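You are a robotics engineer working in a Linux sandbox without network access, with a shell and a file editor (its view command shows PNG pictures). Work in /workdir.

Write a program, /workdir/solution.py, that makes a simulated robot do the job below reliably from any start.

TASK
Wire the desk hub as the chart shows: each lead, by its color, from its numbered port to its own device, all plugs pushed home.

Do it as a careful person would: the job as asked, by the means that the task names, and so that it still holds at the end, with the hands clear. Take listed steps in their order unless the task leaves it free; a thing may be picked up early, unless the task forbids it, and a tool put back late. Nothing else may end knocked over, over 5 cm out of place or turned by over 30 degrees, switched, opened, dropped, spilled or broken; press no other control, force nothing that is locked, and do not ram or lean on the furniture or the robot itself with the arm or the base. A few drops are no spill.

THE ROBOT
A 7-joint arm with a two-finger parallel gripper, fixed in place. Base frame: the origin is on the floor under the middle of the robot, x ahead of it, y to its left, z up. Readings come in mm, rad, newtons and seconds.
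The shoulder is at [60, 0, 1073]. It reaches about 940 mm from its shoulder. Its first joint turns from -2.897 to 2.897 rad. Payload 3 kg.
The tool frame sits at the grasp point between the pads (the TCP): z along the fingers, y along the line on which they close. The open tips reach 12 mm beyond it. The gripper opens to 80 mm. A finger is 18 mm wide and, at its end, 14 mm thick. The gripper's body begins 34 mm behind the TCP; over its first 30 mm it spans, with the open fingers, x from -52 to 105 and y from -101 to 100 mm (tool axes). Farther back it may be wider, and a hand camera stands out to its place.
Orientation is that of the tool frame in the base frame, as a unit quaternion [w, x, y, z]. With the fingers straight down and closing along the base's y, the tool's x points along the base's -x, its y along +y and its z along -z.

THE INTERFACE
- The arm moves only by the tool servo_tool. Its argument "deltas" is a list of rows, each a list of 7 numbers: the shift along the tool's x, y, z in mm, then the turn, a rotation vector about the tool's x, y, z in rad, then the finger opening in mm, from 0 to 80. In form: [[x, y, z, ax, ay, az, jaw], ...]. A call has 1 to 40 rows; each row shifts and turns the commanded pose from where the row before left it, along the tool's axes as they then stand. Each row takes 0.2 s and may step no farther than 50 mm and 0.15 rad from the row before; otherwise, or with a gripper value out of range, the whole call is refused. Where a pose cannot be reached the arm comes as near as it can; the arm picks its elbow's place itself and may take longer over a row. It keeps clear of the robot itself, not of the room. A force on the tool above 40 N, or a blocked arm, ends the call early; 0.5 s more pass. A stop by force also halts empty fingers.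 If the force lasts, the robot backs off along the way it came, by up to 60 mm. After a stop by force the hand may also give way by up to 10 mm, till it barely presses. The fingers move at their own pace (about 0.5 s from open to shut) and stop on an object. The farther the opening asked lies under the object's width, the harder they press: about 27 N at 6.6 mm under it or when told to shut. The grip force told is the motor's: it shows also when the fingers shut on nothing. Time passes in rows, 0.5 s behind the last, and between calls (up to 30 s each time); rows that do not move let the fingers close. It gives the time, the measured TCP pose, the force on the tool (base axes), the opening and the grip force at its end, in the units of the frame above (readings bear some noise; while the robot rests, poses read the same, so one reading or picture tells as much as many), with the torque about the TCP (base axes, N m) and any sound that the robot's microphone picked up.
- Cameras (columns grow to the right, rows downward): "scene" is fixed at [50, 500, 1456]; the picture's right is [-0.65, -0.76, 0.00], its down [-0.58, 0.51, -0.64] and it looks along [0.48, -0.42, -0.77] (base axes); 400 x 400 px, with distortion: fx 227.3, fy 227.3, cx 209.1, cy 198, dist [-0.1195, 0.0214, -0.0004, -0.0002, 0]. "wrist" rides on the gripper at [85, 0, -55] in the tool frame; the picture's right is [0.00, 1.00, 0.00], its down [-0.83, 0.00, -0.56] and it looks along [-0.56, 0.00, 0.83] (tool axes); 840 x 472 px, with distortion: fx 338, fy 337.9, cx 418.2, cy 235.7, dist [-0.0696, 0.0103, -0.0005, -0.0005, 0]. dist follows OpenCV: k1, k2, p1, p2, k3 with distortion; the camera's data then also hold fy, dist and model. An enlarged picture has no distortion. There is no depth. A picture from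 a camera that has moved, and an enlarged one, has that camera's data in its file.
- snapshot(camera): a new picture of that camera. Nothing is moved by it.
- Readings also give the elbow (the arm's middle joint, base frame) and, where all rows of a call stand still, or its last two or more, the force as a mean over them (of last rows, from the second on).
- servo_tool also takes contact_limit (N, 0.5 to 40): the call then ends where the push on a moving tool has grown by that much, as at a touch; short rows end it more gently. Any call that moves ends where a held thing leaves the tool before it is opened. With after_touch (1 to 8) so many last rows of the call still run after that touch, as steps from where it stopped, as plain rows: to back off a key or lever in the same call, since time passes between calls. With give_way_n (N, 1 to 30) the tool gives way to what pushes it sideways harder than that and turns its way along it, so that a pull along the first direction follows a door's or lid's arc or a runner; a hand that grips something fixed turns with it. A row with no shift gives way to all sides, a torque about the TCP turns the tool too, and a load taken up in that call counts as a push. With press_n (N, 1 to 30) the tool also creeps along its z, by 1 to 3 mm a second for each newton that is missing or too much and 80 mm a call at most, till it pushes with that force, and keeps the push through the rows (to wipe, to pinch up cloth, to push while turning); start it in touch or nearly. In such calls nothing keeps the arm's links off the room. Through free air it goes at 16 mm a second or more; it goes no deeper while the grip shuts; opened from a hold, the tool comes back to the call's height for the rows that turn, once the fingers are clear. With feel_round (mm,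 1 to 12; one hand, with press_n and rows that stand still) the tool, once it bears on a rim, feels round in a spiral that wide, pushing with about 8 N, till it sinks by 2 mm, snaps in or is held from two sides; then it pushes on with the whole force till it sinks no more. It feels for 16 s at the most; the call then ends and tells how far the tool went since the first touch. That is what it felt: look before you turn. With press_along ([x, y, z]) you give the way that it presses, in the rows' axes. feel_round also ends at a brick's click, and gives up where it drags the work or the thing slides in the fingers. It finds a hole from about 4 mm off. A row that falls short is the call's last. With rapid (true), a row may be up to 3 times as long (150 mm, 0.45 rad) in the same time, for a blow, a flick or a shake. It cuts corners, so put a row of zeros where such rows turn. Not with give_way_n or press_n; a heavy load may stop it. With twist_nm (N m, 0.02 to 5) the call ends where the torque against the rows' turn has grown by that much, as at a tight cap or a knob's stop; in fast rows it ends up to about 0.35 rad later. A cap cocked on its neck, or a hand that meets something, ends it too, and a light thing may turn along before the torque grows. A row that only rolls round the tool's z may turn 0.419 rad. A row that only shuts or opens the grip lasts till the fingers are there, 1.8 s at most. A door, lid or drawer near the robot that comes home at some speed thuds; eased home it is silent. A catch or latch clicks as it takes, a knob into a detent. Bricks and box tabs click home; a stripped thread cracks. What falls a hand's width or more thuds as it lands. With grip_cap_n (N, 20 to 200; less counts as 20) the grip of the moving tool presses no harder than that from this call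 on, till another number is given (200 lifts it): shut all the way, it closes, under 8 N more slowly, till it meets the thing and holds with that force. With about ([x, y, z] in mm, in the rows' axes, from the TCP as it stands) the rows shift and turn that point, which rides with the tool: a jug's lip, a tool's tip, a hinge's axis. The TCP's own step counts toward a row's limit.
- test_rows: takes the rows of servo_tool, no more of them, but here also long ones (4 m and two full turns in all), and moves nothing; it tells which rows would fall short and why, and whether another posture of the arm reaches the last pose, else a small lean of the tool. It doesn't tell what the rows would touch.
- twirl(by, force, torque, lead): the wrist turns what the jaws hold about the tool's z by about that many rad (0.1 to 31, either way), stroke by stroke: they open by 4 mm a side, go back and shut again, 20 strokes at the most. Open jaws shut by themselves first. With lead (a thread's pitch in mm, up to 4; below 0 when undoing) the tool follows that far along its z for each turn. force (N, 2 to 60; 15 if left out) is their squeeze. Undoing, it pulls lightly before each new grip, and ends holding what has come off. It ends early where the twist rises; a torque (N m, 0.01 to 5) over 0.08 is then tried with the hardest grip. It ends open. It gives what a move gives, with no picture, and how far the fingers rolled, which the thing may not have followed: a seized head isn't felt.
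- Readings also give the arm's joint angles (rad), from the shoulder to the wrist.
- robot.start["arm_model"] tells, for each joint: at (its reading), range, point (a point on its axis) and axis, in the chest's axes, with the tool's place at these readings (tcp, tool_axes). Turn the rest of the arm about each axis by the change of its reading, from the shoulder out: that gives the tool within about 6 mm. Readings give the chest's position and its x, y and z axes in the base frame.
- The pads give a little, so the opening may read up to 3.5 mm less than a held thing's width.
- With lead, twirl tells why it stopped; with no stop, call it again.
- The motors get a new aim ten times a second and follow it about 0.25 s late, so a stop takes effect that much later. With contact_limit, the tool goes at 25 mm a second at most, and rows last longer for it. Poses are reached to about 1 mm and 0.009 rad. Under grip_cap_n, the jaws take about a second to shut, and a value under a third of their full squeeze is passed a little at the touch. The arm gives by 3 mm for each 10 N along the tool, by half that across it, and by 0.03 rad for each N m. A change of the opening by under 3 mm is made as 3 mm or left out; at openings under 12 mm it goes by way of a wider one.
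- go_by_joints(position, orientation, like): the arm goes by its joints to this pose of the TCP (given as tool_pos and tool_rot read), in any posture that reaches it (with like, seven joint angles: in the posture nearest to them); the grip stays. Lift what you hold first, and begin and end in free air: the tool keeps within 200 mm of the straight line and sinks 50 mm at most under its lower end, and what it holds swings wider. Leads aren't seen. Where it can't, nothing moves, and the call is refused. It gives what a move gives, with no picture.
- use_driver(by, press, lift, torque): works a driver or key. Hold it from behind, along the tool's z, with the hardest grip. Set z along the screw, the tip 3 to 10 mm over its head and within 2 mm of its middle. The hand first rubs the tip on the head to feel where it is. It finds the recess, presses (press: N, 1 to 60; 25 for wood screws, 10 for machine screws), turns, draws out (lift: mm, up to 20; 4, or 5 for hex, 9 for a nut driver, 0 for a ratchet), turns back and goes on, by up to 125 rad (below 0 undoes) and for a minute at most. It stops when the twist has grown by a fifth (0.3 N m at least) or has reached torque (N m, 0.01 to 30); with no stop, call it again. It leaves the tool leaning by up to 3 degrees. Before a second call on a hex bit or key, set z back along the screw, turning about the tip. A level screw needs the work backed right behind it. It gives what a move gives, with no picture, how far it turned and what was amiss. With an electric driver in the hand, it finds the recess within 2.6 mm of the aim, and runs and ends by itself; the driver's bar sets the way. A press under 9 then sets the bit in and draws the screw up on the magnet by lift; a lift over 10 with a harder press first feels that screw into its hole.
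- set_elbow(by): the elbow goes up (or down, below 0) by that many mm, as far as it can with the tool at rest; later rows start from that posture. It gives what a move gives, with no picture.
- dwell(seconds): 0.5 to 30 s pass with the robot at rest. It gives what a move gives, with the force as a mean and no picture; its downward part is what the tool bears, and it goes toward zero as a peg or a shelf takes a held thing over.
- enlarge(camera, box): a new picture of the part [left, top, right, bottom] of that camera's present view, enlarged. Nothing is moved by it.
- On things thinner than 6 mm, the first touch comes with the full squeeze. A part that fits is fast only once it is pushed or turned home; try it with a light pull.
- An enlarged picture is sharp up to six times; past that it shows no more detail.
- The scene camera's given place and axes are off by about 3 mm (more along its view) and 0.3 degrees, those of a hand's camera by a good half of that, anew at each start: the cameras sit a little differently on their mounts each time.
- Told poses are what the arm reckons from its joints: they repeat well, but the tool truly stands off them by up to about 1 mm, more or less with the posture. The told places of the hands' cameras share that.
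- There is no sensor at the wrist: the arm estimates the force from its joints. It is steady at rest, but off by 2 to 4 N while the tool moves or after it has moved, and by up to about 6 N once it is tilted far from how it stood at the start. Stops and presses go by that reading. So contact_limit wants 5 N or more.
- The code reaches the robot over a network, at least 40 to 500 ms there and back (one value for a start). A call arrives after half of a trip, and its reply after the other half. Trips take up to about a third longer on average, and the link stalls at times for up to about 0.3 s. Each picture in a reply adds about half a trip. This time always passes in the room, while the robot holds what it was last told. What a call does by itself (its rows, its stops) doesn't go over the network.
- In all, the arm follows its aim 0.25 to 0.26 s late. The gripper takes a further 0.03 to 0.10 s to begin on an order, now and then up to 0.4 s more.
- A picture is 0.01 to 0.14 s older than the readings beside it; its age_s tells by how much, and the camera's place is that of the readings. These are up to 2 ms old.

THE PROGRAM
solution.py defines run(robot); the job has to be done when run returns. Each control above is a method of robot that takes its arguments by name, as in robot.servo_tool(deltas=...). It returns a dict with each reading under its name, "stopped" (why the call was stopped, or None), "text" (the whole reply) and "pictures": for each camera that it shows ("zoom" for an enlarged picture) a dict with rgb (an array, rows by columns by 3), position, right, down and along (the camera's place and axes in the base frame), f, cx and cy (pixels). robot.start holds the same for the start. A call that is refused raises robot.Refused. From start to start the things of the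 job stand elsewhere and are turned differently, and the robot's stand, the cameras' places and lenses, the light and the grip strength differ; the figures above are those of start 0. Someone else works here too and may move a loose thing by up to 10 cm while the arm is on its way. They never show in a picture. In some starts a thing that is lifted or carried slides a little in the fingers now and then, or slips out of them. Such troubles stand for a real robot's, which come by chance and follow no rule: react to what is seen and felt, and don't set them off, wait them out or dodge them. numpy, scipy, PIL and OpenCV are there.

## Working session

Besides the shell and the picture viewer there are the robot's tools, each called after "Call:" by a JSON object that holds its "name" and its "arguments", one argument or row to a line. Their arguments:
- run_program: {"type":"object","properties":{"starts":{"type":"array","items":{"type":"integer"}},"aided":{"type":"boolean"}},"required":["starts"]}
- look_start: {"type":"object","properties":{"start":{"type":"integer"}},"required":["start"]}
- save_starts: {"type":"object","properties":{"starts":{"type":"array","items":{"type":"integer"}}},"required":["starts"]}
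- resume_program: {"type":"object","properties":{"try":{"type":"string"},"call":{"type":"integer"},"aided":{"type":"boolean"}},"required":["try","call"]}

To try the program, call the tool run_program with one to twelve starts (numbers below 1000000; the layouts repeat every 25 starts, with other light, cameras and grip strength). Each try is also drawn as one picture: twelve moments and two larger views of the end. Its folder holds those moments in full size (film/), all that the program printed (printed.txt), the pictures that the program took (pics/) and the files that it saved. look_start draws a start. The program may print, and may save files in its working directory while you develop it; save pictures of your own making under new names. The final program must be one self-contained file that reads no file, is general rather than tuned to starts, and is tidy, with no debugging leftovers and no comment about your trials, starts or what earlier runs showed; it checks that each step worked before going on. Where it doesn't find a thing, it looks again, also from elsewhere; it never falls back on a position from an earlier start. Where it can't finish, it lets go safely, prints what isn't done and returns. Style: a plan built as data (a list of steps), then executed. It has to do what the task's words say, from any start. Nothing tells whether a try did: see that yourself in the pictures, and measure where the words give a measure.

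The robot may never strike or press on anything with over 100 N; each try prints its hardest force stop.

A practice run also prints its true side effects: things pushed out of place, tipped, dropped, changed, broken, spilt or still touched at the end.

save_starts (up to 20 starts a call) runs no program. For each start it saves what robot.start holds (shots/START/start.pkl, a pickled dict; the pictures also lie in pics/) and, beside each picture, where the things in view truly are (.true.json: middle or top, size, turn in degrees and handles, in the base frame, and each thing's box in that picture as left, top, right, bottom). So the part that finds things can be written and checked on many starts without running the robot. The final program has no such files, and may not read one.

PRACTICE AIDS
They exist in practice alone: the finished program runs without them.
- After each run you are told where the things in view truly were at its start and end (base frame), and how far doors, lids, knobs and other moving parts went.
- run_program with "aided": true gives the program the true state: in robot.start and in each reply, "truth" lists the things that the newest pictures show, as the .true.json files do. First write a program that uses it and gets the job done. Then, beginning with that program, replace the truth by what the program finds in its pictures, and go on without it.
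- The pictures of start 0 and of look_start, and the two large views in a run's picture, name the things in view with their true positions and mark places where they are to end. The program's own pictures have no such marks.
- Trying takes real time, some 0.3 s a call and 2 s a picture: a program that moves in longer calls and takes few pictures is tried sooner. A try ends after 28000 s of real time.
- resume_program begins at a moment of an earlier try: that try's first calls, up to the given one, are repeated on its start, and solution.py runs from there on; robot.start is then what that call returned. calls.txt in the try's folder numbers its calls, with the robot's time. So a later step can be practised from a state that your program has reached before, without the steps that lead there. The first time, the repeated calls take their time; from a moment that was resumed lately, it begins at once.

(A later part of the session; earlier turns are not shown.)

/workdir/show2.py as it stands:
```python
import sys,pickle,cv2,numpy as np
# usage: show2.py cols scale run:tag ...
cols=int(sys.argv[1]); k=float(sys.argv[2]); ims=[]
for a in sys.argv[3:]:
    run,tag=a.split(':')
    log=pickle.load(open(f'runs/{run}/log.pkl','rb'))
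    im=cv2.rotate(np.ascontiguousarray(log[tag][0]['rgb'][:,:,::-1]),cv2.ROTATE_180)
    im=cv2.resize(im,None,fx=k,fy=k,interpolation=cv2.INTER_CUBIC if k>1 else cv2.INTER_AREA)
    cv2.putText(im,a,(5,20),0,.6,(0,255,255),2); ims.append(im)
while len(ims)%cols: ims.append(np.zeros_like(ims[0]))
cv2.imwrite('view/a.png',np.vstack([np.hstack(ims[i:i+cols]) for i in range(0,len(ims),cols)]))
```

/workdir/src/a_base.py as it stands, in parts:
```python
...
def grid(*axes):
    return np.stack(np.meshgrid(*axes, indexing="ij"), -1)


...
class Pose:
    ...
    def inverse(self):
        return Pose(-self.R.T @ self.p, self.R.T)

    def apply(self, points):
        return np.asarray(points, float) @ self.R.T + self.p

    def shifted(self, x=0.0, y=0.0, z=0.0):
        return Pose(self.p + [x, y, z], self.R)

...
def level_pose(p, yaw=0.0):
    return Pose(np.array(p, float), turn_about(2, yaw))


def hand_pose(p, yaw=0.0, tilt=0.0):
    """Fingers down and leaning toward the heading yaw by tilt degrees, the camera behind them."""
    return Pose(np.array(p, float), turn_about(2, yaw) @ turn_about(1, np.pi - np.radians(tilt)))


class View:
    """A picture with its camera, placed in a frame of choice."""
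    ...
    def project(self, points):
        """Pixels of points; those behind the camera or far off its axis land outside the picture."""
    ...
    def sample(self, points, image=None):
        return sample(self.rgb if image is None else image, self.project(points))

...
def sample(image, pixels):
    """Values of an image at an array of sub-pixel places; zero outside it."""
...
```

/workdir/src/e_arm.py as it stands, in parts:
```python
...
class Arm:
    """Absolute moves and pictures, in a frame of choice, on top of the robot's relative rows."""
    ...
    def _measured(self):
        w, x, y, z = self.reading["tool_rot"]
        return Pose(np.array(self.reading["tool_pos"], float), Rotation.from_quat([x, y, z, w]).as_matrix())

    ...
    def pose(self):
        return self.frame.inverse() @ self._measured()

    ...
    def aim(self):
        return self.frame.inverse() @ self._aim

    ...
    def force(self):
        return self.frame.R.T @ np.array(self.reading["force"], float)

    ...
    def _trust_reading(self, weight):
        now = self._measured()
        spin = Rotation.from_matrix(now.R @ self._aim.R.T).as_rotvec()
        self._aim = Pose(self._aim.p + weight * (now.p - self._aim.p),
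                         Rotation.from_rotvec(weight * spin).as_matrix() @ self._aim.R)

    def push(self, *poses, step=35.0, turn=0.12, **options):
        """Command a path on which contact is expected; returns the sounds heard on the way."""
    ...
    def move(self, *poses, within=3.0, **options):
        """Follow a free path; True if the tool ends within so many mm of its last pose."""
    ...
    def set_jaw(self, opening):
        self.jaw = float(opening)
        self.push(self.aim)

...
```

View /workdir/view/a.png

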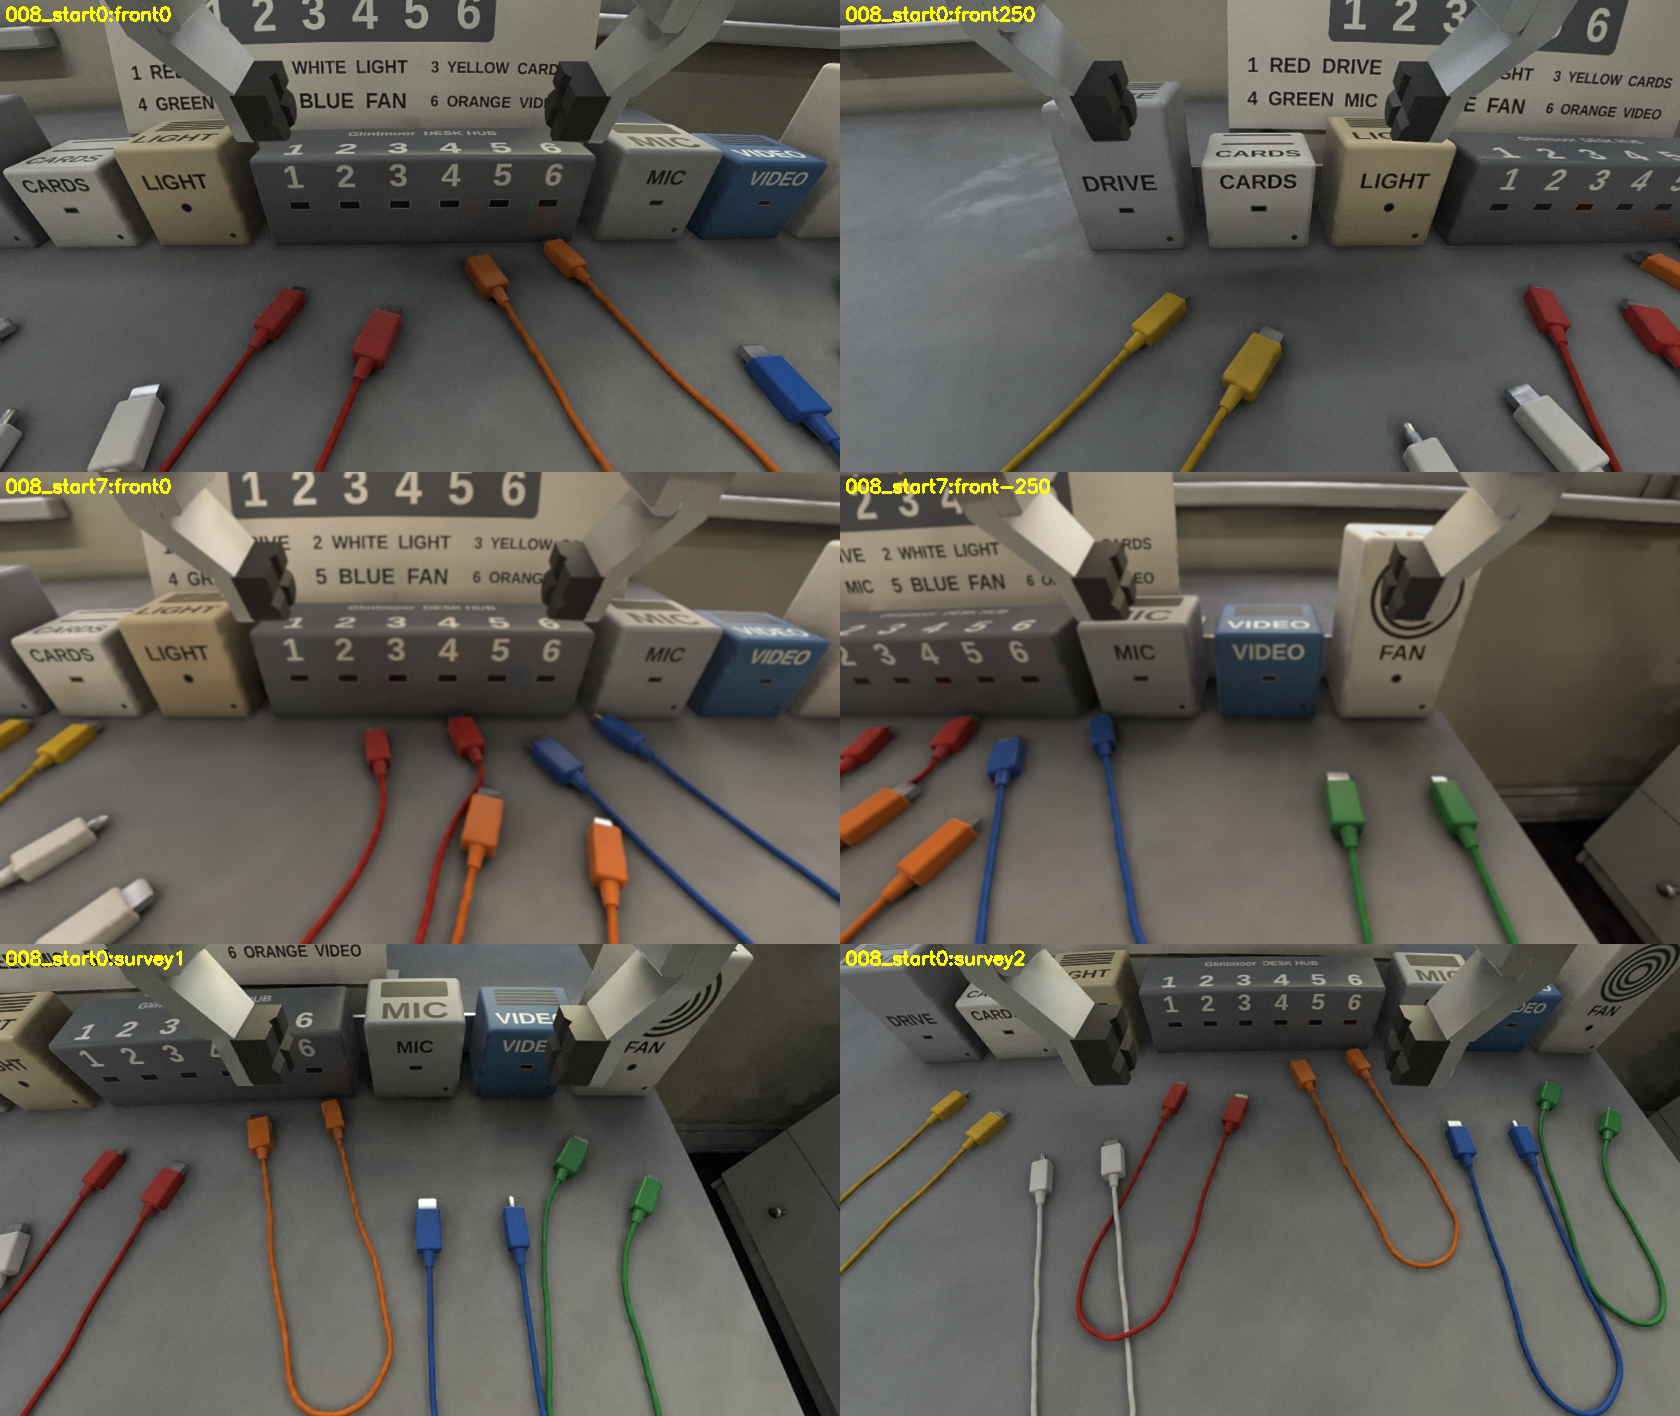

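```bash
cd /workdir && cat > exp6.py <<'E'
import pickle
def run(robot):
    arm=Arm(robot); log={}; out=open('log.txt','w')
    def P(*a): print(*a,file=out); out.flush()
    def keep(tag,box=None):
        r=robot.enlarge(camera='wrist',box=box) if box else robot.snapshot(camera='wrist')
        log[tag]=(list(r['pictures'].values())[0],arm._measured().p,arm._measured().R,arm.width,r.get('truth'))
    rig=level_pose([646.7,350,740],np.radians(44.9)); arm.frame=rig
    T=rig@hand_pose([-150,100,170],0,20); q=Rotation.from_matrix(T.R).as_quat()
    az=np.arctan2(T.p[1],T.p[0]-60)
    arm.reading=robot.go_by_joints(position=T.p.tolist(),orientation=[q[3],*q[:3]],like=[az,.3,0,2.2,0,.7,az-rig.yaw]); P(arm.reading['text']); arm._aim=T
    def test(c,yaw,L,y,name,tip,offs):
        c=rig.inverse().apply(c); hp=np.radians(yaw+90)-rig.yaw; a=np.array([np.cos(hp),np.sin(hp),0])
        G=c+(L/2-28.5)*a; G[2]=15.5; g=hand_pose(G,hp,20); arm.jaw=30
        arm.move(g.shifted(z=70)); arm.move(g,step=12); arm.set_jaw(0); arm.move(g.shifted(z=50),step=12)
        S=hand_pose([-31,y,46],0,20)
        arm.move(S.shifted(x=-20,z=15),S,step=15)
        for k,(dy,dz) in enumerate(offs):
            Q=S.shifted(y=dy,z=dz); arm.move(Q); t0=arm.reading['clock']; a0=arm.pose.p-[0,y,46]
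            arm.reading=robot.servo_tool(deltas=[[0,0,0,0,0,0,0]]*5,press_n=20,press_along=(Q.R.T@[1,0,0]).tolist(),feel_round=5)
            arm._trust_reading(1)
            P(name,dy,dz,'from',a0.round(1),'to',(arm.pose.p-[0,y,46]).round(1),'F',arm.force.round(1),'dt',round(arm.reading['clock']-t0,1),arm.reading.get('heard'),'|',arm.reading['stopped'],'|',arm.reading['text'][:330])
            if k<len(offs)-1:
                arm.push(arm.aim.shifted(x=-22),step=3); arm._trust_reading(1); P('  out',(arm.pose.p-[0,y,46]).round(1),arm.force.round(1),arm.width,arm.reading['stopped'],arm.reading.get('heard'))
                arm.move(S); keep(f'{name}{k}',[300,250,540,385])
        arm.push(arm.aim.shifted(x=-2)); arm.set_jaw(26); arm.move(arm.aim.shifted(x=-30,z=60)); keep(name+'end')
    test([380,522,745.],-76,46,252,'ys',6.5,[(2,0),(0,2),(0,-2),(-3,2),(0,3.5),(3,-3),(0,0)])
    test([567,308,745.],-63,49,85,'rw',9,[(2,0),(0,2),(0,-2),(-3,2),(0,3.5),(3,-3),(0,0)])
    def truth(name):
        for c in('wrist','scene'):
            for t in robot.snapshot(camera=c)['truth']:
                if t['name']==name: return t
    arm.jaw=80; arm.move(hand_pose([-200,250,180],0,0))
    t=truth('yellow wide plug'); P(t)
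    test(t['middle'] if 'middle' in t else t['centre'],t['turn'] if 'turn' in t else t['yaw'],49,17,'yw',9,[(0,0)])
    arm.jaw=80; arm.move(hand_pose([-100,170,130],0,20)); keep('lamp')
    pickle.dump(log,open('log.pkl','wb'))
E
python3 - <<'E'
import pickle
l=pickle.load(open('/workdir/runs/008_start0/log.pkl','rb'))
print(l['survey2'][4][:3])
E
```

```text
[{'name': 'red lead', 'centre': [448.0, 278.0, 743.0], 'corners': [[394.0, 224.0, 745.0], [547.0, 298.0, 745.0], [519.0, 351.0, 745.0], [372.0, 259.0, 744.0]], 'top_z': 745.0}, {'name': 'red wide plug', 'centre': [567.0, 308.0, 745.0], 'size': [17.0, 11.0, 49.0], 'yaw': -63.0, 'tilt': 90, 'foot_top_z': [740.0, 751.0]}, {'name': 'red small plug', 'centre': [538.0, 361.0, 745.0], 'size': [14.0, 11.0, 46.0], 'yaw': -63.0, 'tilt': 90, 'foot_top_z': [740.0, 751.0]}]
```

```bash
cd /workdir && sed -i "s/test(t\['middle'\].*,49,17/test(t['centre'],t['yaw'],49,17/" exp6.py && grep -n "49,17" exp6.py && cat src/a_base.py src/b_rig.py src/e_arm.py exp6.py > solution.py
```

```text
35:    test(t['centre'],t['yaw'],49,17,'yw',9,[(0,0)])
```

Call:
{"name": "run_program", "arguments": {
  "starts": [0],
  "aided": true
}}

```text
start 0: the program ran to its end; ended at 192 s after 98 calls; force stops 0; side effects: none; picture: runs/009_start0/film.png
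truly, at the start (base frame, mm): red lead middle [448.0, 278.0, 743.0]; red wide plug middle [567.0, 308.0, 745.0], turned -63.0 degrees; red small plug middle [538.0, 361.0, 745.0], turned -63.0 degrees; yellow lead middle [272.0, 464.0, 742.0]; yellow wide plug middle [396.0, 464.0, 745.0], turned -76.0 degrees; yellow small plug middle [380.0, 522.0, 745.0], turned -76.0 degrees; white lead middle [370.0, 258.0, 743.0]; white wide plug middle [459.0, 344.0, 746.0], turned -32.0 degrees; white small plug middle [408.0, 376.0, 745.0], turned -32.0 degrees; green lead middle [700.0, 22.0, 742.0]; green wide plug middle [800.0, 102.0, 745.0], turned -81.0 degrees; green small plug middle [808.0, 42.0, 745.0], turned -81.0 degrees; orange lead middle [615.0, 176.0, 742.0]; orange wide plug middle [647.0, 295.0, 745.0], turned -29.0 degrees; orange small plug middle [699.0, 265.0, 745.0], turned -29.0 degrees; blue lead middle [616.0, 36.0, 742.0]
truly, at the end (base frame, mm): red lead middle [477.0, 301.0, 751.0]; red wide plug middle [576.0, 400.0, 776.0], turned -45.0 degrees; red small plug middle [538.0, 361.0, 745.0], turned -65.0 degrees; yellow lead middle [462.0, 366.0, 760.0]; yellow wide plug middle [621.0, 348.0, 778.0], turned -45.0 degrees; yellow small plug middle [457.0, 517.0, 776.0], turned -43.0 degrees; white lead middle [372.0, 258.0, 742.0]; white wide plug middle [459.0, 344.0, 746.0], turned -30.0 degrees; white small plug middle [410.0, 376.0, 745.0], turned -29.0 degrees; green lead middle [700.0, 22.0, 742.0]; orange lead middle [615.0, 176.0, 742.0]; orange wide plug middle [647.0, 295.0, 745.0], turned -29.0 degrees; orange small plug middle [699.0, 265.0, 745.0], turned -29.0 degrees; wiring chart middle [713.0, 507.0, 912.0], turned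 -48.0 degrees
```

```bash
cd /workdir && cut -c1-420 runs/009_start0/log.txt; python3 show2.py 3 0.75 009_start0:lamp 009_start0:ys0 009_start0:ys5 009_start0:rw0 009_start0:rw5 009_start0:ywend
```

```text
clock: 2.4
tool_pos: [469.9, 315.1, 910.0]
tool_rot: [0.161, -0.374, 0.911, 0.064]
force: [3.9, -0.8, 0.2]
wrist_torque: [0.25, 0.16, 0.17]
width: 80.1
gripper_force: 0.1
joint angles: [0.963, 0.112, -0.262, 2.55, 0.356, 0.145, -0.415]
elbow: [143.1, 82.0, 1378.1]
chest position: [-0.0, -0.1, 1073.1]
chest axes: [[1.0, 0.0001, 0.0], [-0.0001, 1.0, 0.0], [0.0, 0.0, 1.0]]
ys 2 0 from [-30.6   1.9   0.1] to [-21.6   1.    0.3] F [ 1.6  0.6 -1.4] dt 3.5 snap | stopped in row 5: it sank and bears again, or is held from two sides; the commanded pose is now the measured one | clock: 14.9
tool_pos: [452.8, 514.0, 786.3]
tool_rot: [0.152, -0.377, 0.911, 0.061]
force: [0.7, 1.5, -1.4]
mean force: [-4.86, -6.98, 1.46]
wrist_torque: [-0.15, 0.02, 0.09]
width: 13.2
gripper_force: 27.3
joint angles: [1.077, 0.681, -0.136, 2.035, 0.155, 0.106, 0.049]
elbow: [193.9, 225.9, 1267.0]
joints allow a turn about th
  out [-43.2   1.1   0. ] [ 2.5 -2.2  0.8] 13.2 None pop
ys 0 2 from [-31.1   0.4   2.1] to [-21.7   0.5   1.5] F [-0.1 -2.6  0.2] dt 3.9 snap | stopped in row 5: it sank and bears again, or is held from two sides; the commanded pose is now the measured one | clock: 22.6
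tool_pos: [453.1, 513.6, 787.5]
tool_rot: [0.148, -0.378, 0.912, 0.06]
force: [1.8, -1.9, 0.2]
mean force: [-3.63, -7.25, 2.04]
wrist_torque: [-0.06, 0.35, 0.02]
width: 13.2
gripper_force: 26.7
joint angles: [1.073, 0.677, -0.134, 2.032, 0.148, 0.122, 0.051]
elbow: [195.1, 225.0, 1268.1]
joints allow a turn about the
  out [-43.2   0.8   2. ] [ 4.9 -0.3  1.6] 13.2 None pop
ys 0 -2 from [-31.3  -0.   -2.2] to [-21.9   0.3   0.1] F [0.2 1.3 1.7] dt 5.4 snap | stopped in row 5: it sank and bears again, or is held from two sides; the commanded pose is now the measured one | clock: 31.8
tool_pos: [453.1, 513.3, 786.1]
tool_rot: [0.149, -0.376, 0.912, 0.066]
force: [-0.8, 1.1, 1.7]
mean force: [-4.86, -3.03, 1.44]
wrist_torque: [-0.05, 0.05, 0.05]
width: 13.2
gripper_force: 26.9
joint angles: [1.052, 0.679, -0.113, 2.033, 0.148, 0.108, 0.049]
elbow: [198.0, 223.3, 1267.2]
joints allow a turn about th
  out [-43.1   0.6   0.9] [ 4.  -0.3  0.4] 13.2 None pop
ys -3 2 from [-31.   -3.6   1.2] to [-21.4   0.5   0.4] F [ 0.6 -0.8  0.7] dt 5.3 snap | stopped in row 5: it sank and bears again, or is held from two sides; the commanded pose is now the measured one | clock: 41.0
tool_pos: [453.3, 513.8, 786.4]
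tool_rot: [0.147, -0.379, 0.912, 0.061]
force: [1.0, -0.1, 0.7]
mean force: [-3.06, -4.42, 1.29]
wrist_torque: [0.02, 0.05, 0.01]
width: 13.2
gripper_force: 26.8
joint angles: [1.059, 0.679, -0.12, 2.028, 0.138, 0.126, 0.054]
elbow: [197.1, 224.0, 1267.0]
joints allow a turn about the 
  out [-42.9   0.6   0.1] [ 4.1 -0.3  0.9] 13.2 None pop
ys 0 3.5 from [-31.5   0.3   3.2] to [-21.    1.2   0.8] F [ 0.4 -2.  -1.5] dt 7.1 snap | stopped in row 5: it sank and bears again, or is held from two sides; the commanded pose is now the measured one | clock: 51.9
tool_pos: [453.1, 514.5, 786.8]
tool_rot: [0.145, -0.377, 0.913, 0.056]
force: [1.7, -1.1, -1.5]
mean force: [-4.39, -4.69, 0.82]
wrist_torque: [0.1, 0.07, -0.06]
width: 13.2
gripper_force: 27.0
joint angles: [1.073, 0.681, -0.136, 2.023, 0.129, 0.138, 0.072]
elbow: [195.1, 225.1, 1267.1]
joints allow a turn about th
  out [-42.4   1.5  -0.2] [ 5.2 -1.1 -1.2] 13.2 None pop
ys 3 -3 from [-31.1   2.6  -2.3] to [-21.2   0.8   0.5] F [2.  0.1 0.3] dt 6.6 snap | stopped in row 5: it sank and bears again, or is held from two sides; the commanded pose is now the measured one | clock: 62.2
tool_pos: [453.3, 514.1, 786.5]
tool_rot: [0.146, -0.377, 0.912, 0.062]
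force: [1.3, 1.5, 0.3]
mean force: [-3.73, -4.0, 1.32]
wrist_torque: [-0.14, 0.26, 0.05]
width: 13.2
gripper_force: 26.4
joint angles: [1.049, 0.679, -0.113, 2.028, 0.127, 0.126, 0.066]
elbow: [199.0, 223.0, 1268.0]
joints allow a turn about the 
  out [-42.6   0.8   0.6] [ 3.7 -0.3  0.1] 13.2 None pop
ys 0 0 from [-31.2   0.   -1. ] to [-20.9   0.8   0.7] F [-0.8  0.1  1.7] dt 3.9 snap | stopped in row 5: it sank and bears again, or is held from two sides; the commanded pose is now the measured one | clock: 69.9
tool_pos: [453.5, 514.3, 786.7]
tool_rot: [0.144, -0.377, 0.913, 0.062]
force: [-0.6, -0.5, 1.7]
mean force: [-6.22, -4.75, 2.19]
wrist_torque: [-0.03, -0.14, -0.02]
width: 13.2
gripper_force: 27.1
joint angles: [1.045, 0.679, -0.11, 2.025, 0.122, 0.133, 0.068]
elbow: [198.9, 222.2, 1267.8]
joints allow a turn about 
rw 2 0 from [-31.3   1.7   0. ] to [-17.4   0.1  -0.1] F [-1.6  0.2  1.6] dt 4.8 snap | stopped in row 5: it sank and bears again, or is held from two sides; the commanded pose is now the measured one | clock: 86.5
tool_pos: [574.3, 398.0, 785.9]
tool_rot: [0.15, -0.376, 0.913, 0.061]
force: [-1.3, -1.0, 1.6]
mean force: [-5.44, -4.65, 2.77]
wrist_torque: [0.05, -0.01, 0.01]
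width: 16.3
gripper_force: 26.9
joint angles: [0.611, 0.682, 0.052, 2.019, 0.068, 0.12, -0.202]
elbow: [273.0, 153.9, 1266.0]
joints allow a turn about the
  out [-39.2  -0.2  -0.3] [3.2 0.5 1.2] 16.3 None pop
rw 0 2 from [-30.8   0.2   2. ] to [-17.3   0.2   1.2] F [-2.8 -0.9 -1.5] dt 4.1 snap | stopped in row 5: it sank and bears again, or is held from two sides; the commanded pose is now the measured one | clock: 94.4
tool_pos: [574.3, 398.1, 787.2]
tool_rot: [0.146, -0.377, 0.913, 0.058]
force: [-1.4, -2.6, -1.5]
mean force: [-4.53, -5.77, -0.02]
wrist_torque: [0.23, -0.07, 0.05]
width: 16.3
gripper_force: 27.0
joint angles: [0.616, 0.679, 0.045, 2.016, 0.061, 0.134, -0.195]
elbow: [271.9, 155.0, 1266.9]
joints allow a turn about
  out [-39.5  -0.4   1.4] [ 2.4 -2.1 -0.8] 16.3 None pop
rw 0 -2 from [-30.3   0.2  -2. ] to [-21.6   0.2  -1.3] F [ -2.5 -10.3  -6.5] dt 17.5 None | None | clock: 115.7
tool_pos: [571.2, 395.1, 784.7]
tool_rot: [0.149, -0.37, 0.915, 0.067]
force: [5.5, -9.0, -6.5]
mean force: [-1.94, -5.72, 0.7]
wrist_torque: [-0.08, 0.35, 0.0]
width: 16.3
gripper_force: 26.8
joint angles: [0.581, 0.677, 0.079, 2.037, 0.066, 0.105, -0.199]
elbow: [276.2, 150.0, 1268.1]
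joints allow a turn about the
  out [-40.8   5.7   2.5] [ 2.3 -2.  -1. ] 16.3 None None
rw -3 2 from [-31.   -3.5   1.6] to [-16.6  -0.4   0.8] F [-1.6  0.4  3. ] dt 6.1 snap | stopped in row 5: it sank and bears again, or is held from two sides; the commanded pose is now the measured one | clock: 125.7
tool_pos: [575.2, 398.2, 786.8]
tool_rot: [0.145, -0.379, 0.912, 0.063]
force: [-1.4, -0.8, 3.0]
mean force: [-4.34, -4.8, 0.94]
wrist_torque: [-0.07, 0.09, 0.19]
width: 16.3
gripper_force: 27.0
joint angles: [0.586, 0.681, 0.073, 2.012, 0.051, 0.136, -0.202]
elbow: [275.9, 151.1, 1267.1]
joints allow a turn about t
  out [-38.3  -0.6   0.9] [4.  0.4 0.9] 16.3 None pop
rw 0 3.5 from [-30.6  -0.1   3.7] to [-17.    0.2   2.4] F [ 0.6 -2.5  0.3] dt 6.5 snap | stopped in row 5: it sank and bears again, or is held from two sides; the commanded pose is now the measured one | clock: 135.9
tool_pos: [574.5, 398.3, 788.4]
tool_rot: [0.133, -0.371, 0.917, 0.059]
force: [2.2, -1.3, 0.3]
mean force: [-3.98, -5.92, 1.63]
wrist_torque: [0.06, 0.0, 0.06]
width: 16.3
gripper_force: 26.7
joint angles: [0.6, 0.675, 0.059, 2.002, 0.052, 0.178, -0.178]
elbow: [272.9, 151.8, 1268.1]
joints allow a turn about the t
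  out [-38.2   0.1   2.2] [ 3.1 -1.   0.6] 16.3 None pop
rw 3 -3 from [-31.4   2.8  -3.3] to [-16.3  -0.5   0.3] F [-0.2 -1.1  1. ] dt 6.5 snap | stopped in row 5: it sank and bears again, or is held from two sides; the commanded pose is now the measured one | clock: 146.3
tool_pos: [575.5, 398.4, 786.3]
tool_rot: [0.149, -0.379, 0.911, 0.065]
force: [0.6, -0.9, 1.0]
mean force: [-3.94, -4.91, 1.62]
wrist_torque: [-0.08, 0.19, 0.23]
width: 16.3
gripper_force: 27.6
joint angles: [0.578, 0.684, 0.08, 2.016, 0.045, 0.122, -0.201]
elbow: [277.2, 148.9, 1265.9]
joints allow a turn about th
  out [-38.   -0.6   0.6] [ 3.7 -0.8  0.4] 16.3 None pop
rw 0 0 from [-31.    0.   -0.7] to [-16.1   0.2   0.4] F [ 2.3 -2.3  0.3] dt 4.1 snap | stopped in row 5: it sank and bears again, or is held from two sides; the commanded pose is now the measured one | clock: 154.2
tool_pos: [575.2, 399.0, 786.4]
tool_rot: [0.147, -0.375, 0.913, 0.061]
force: [3.3, 0.0, 0.3]
mean force: [-2.79, -4.96, 1.75]
wrist_torque: [-0.18, 0.28, 0.12]
width: 16.3
gripper_force: 27.0
joint angles: [0.597, 0.682, 0.063, 2.012, 0.042, 0.131, -0.183]
elbow: [274.9, 152.0, 1266.3]
joints allow a turn about th
{'name': 'yellow wide plug', 'centre': [430.0, 466.0, 745.0], 'size': [17.0, 11.0, 49.0], 'yaw': -27.0, 'tilt': 90, 'foot_top_z': [740.0, 751.0]}
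yw 0 0 from [-30.6  -0.4  -0.5] to [-24.7  -0.    6.7] F [-4.7  1.4 -0.6] dt 17.2 None | None | clock: 187.4
tool_pos: [617.2, 344.6, 792.7]
tool_rot: [0.161, -0.377, 0.91, 0.06]
force: [-4.3, -2.3, -0.6]
mean force: [-3.96, -5.19, 0.92]
wrist_torque: [0.09, 0.37, 0.23]
width: 16.3
gripper_force: 27.1
joint angles: [0.403, 0.681, 0.141, 2.016, -0.028, 0.113, -0.258]
elbow: [297.2, 113.9, 1267.0]
joints allow a turn about tTraceback (most recent call last):
  File "/workdir/show2.py", line 11, in <module>
    cv2.imwrite('view/a.png',np.vstack([np.hstack(ims[i:i+cols]) for i in range(0,len(ims),cols)]))
                                        ~~~~~~~~~^^^^^^^^^^^^^^^
    return _nx.concatenate(arrs, 1, dtype=dtype, casting=casting)
           ~~~~~~~~~~~~~~~^^^^^^^^^^^^^^^^^^^^^^^^^^^^^^^^^^^^^^^
ValueError: all the input array dimensions except for the concatenation axis must match exactly, but along dimension 0, the array at index 0 has size 354 and the array at index 1 has size 356
```

View /workdir/view/a.png

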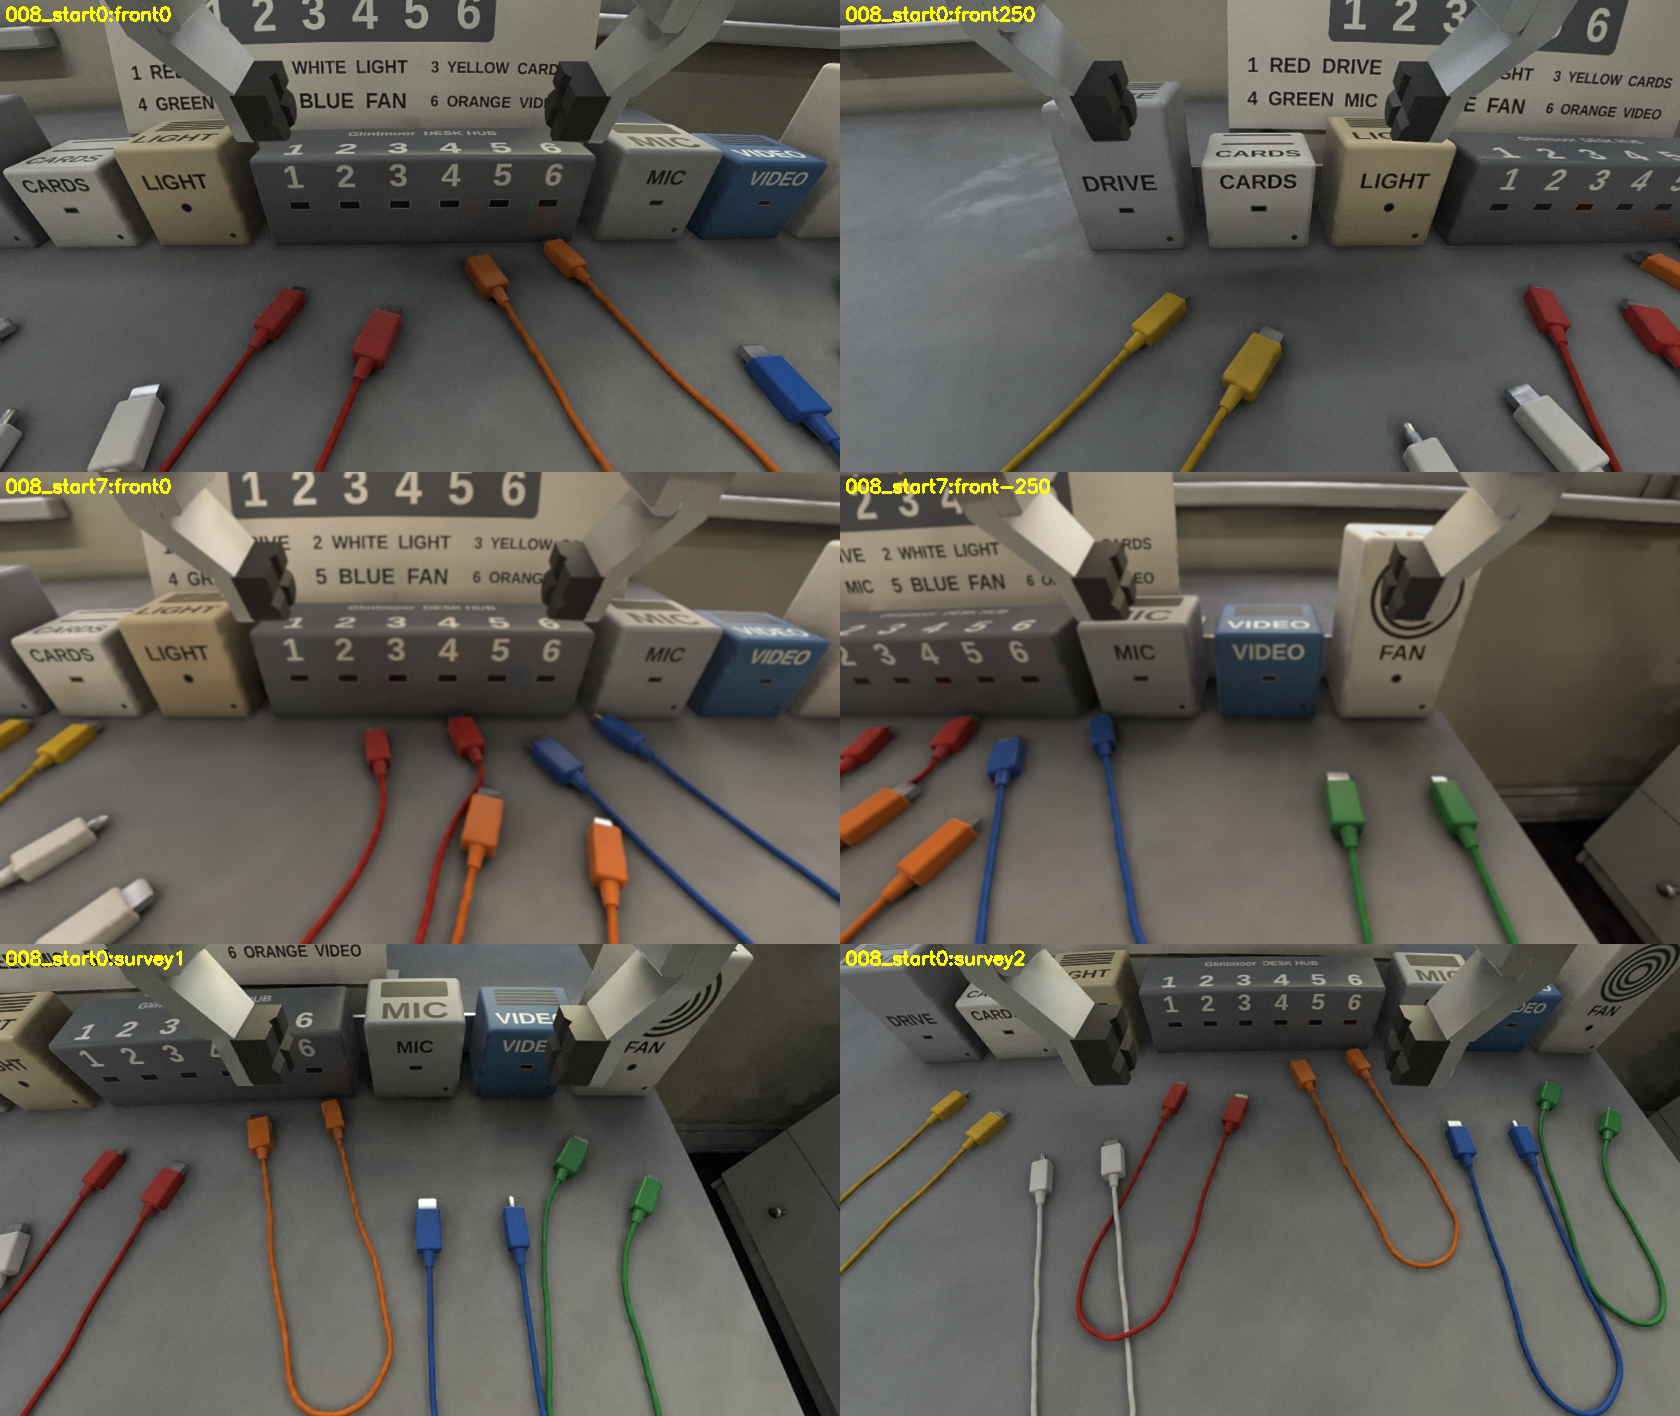

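```bash
cd /workdir && sed -i 's/im=cv2.resize(im,None,fx=k,fy=k,/im=cv2.resize(im,(int(840*k),int(472*k)),/' show2.py && python3 show2.py 3 0.75 009_start0:lamp 009_start0:ys0 009_start0:ys5 009_start0:rw0 009_start0:rw5 009_start0:ywend
```

```text
(no output)
```

View /workdir/view/a.png

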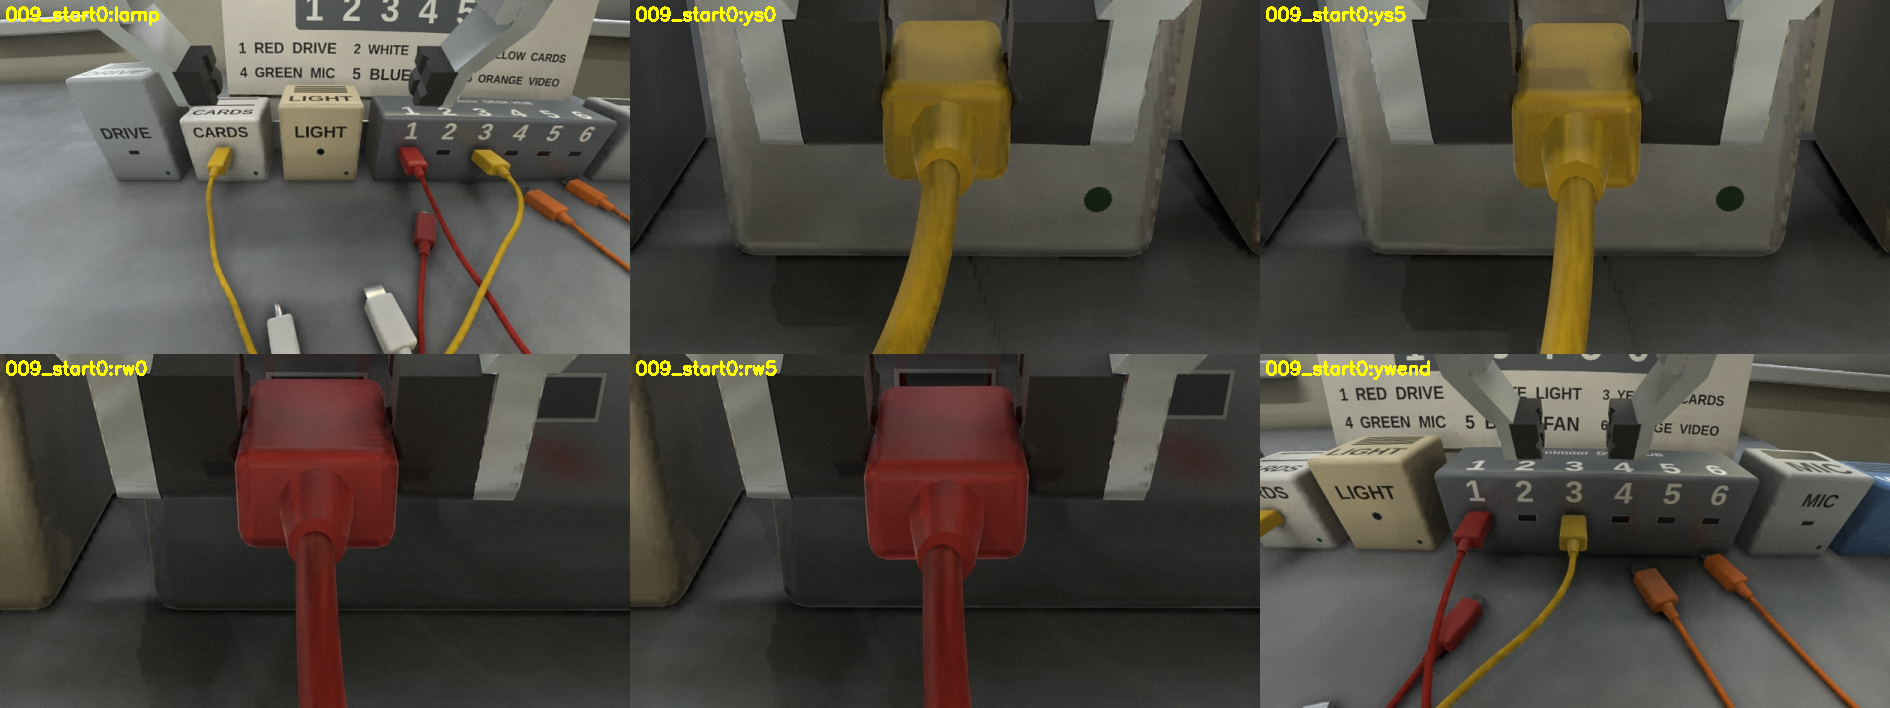

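```bash
cd /workdir
cat > t_rig.py <<'E'
import pickle,sys,time
exec(open('src/a_base.py').read()); exec(open('src/b_rig.py').read())
STARTS=[0,1,3,6,7,8,12,13,16,17,18,22]
rows=[]
for s in STARTS:
    log=pickle.load(open(f'runs/008_start{s}/log.pkl','rb')); rig=Pose(*log['rig'])
    ims=[]
    for tag,ys in(('front250',np.arange(380,125,-.5)),('front0',np.arange(125,-125,-.5)),('front-250',np.arange(-125,-380,-.5))):
        v=View(log[tag][0],rig)
        P=grid([0.],ys,np.arange(60,5,-.5))[0].transpose(1,0,2)
        ims.append(v.sample(P))
    rows.append(np.hstack(ims))
cv2.imwrite('view/a.png',np.clip(np.vstack(rows)*1.4,0,255)[:,:,::-1])
E
python3 t_rig.py
```

```text
[ WARN:0@0.495] global loadsave.cpp:1063 imwrite_ Unsupported depth image for selected encoder is fallbacked to CV_8U.
```

View /workdir/view/a.png

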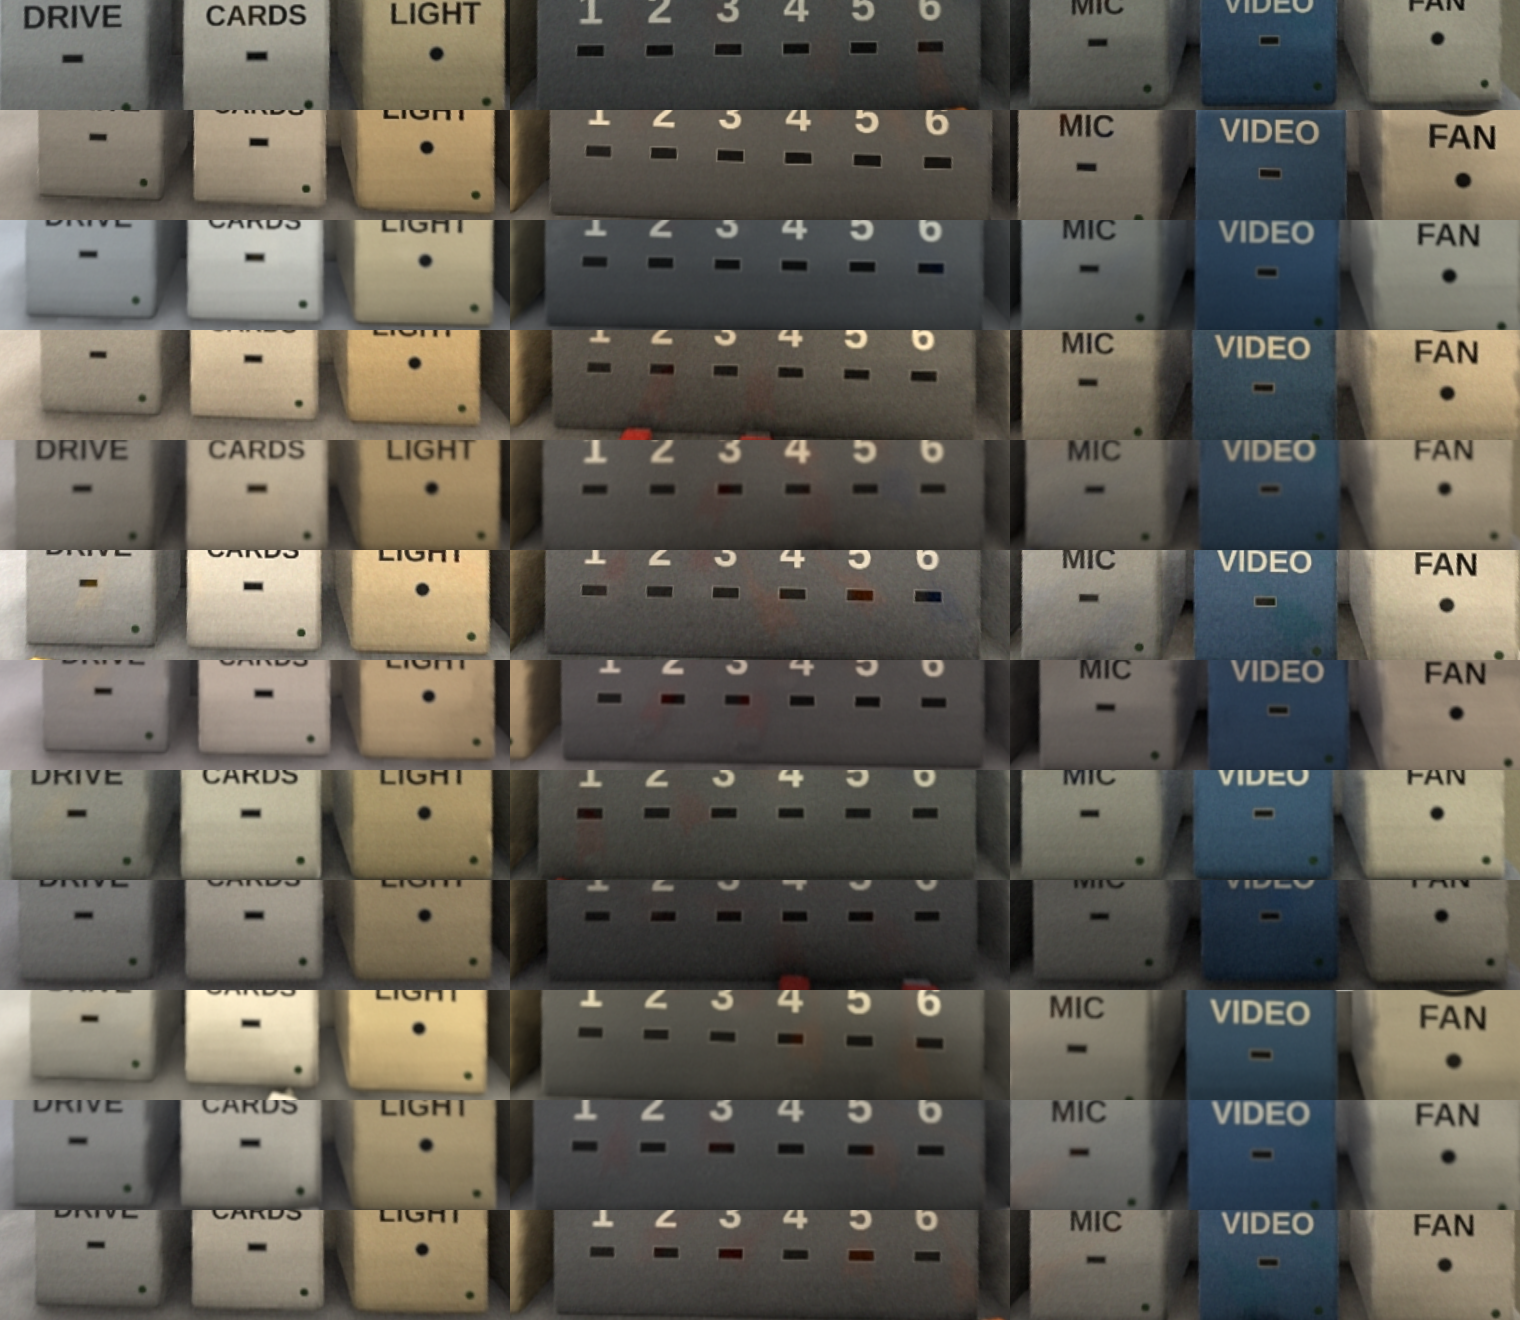

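```bash
cd /workdir && cat > t_mask.py <<'E'
import pickle,sys,time
exec(open('src/a_base.py').read())
ims=[]
for run,tag in(('008_start0','survey1'),('008_start3','survey2'),('009_start0','ywend'),('008_start12','survey2')):
    pic,p,R,w,_=pickle.load(open(f'runs/{run}/log.pkl','rb'))[tag]
    v=View(pic,Pose(p,R)); print(v.pose.p.round(2),Rotation.from_matrix(v.pose.R).as_euler('xyz',degrees=True).round(2),v.focal,v.centre)
    im=np.ascontiguousarray(pic['rgb'][:,:,::-1])
    for s in(1,-1):
        for (z0,a0,b0,x0),(z1,a1,b1,x1) in [((13,-1,16,10),(-10,-1,20,10)),((-10,-1,22,11),(-36,20,62,14))]:
            P=[[x*xx,s*(w/2+y),z] for z,a,b,xx in((z0,a0,b0,x0),(z1,a1,b1,x1)) for y in(a,b) for x in(1,-1)]
            h=cv2.convexHull(v.project(P).astype(np.int32)); cv2.polylines(im,[h],True,(0,255,0))
    ims.append(cv2.rotate(im,cv2.ROTATE_180)[:250])
cv2.imwrite('view/a.png',np.vstack([np.hstack(ims[:2]),np.hstack(ims[2:])]))
E
python3 t_mask.py
```

```text
[ 84.78   0.1  -55.35] [-34.2    0.11  89.89] [338.  337.9] [418.2 235.7]
[ 84.89  -0.25 -55.73] [-34.21   0.11  90.1 ] [338.  337.9] [418.2 235.7]
[ 8.505e+01 -4.000e-02 -5.539e+01] [-3.426e+01 -1.000e-02  8.998e+01] [338.  337.9] [418.2 235.7]
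[ 8.472e+01 -3.000e-02 -5.552e+01] [-3.407e+01  4.000e-02  8.992e+01] [338.  337.9] [418.2 235.7]
```

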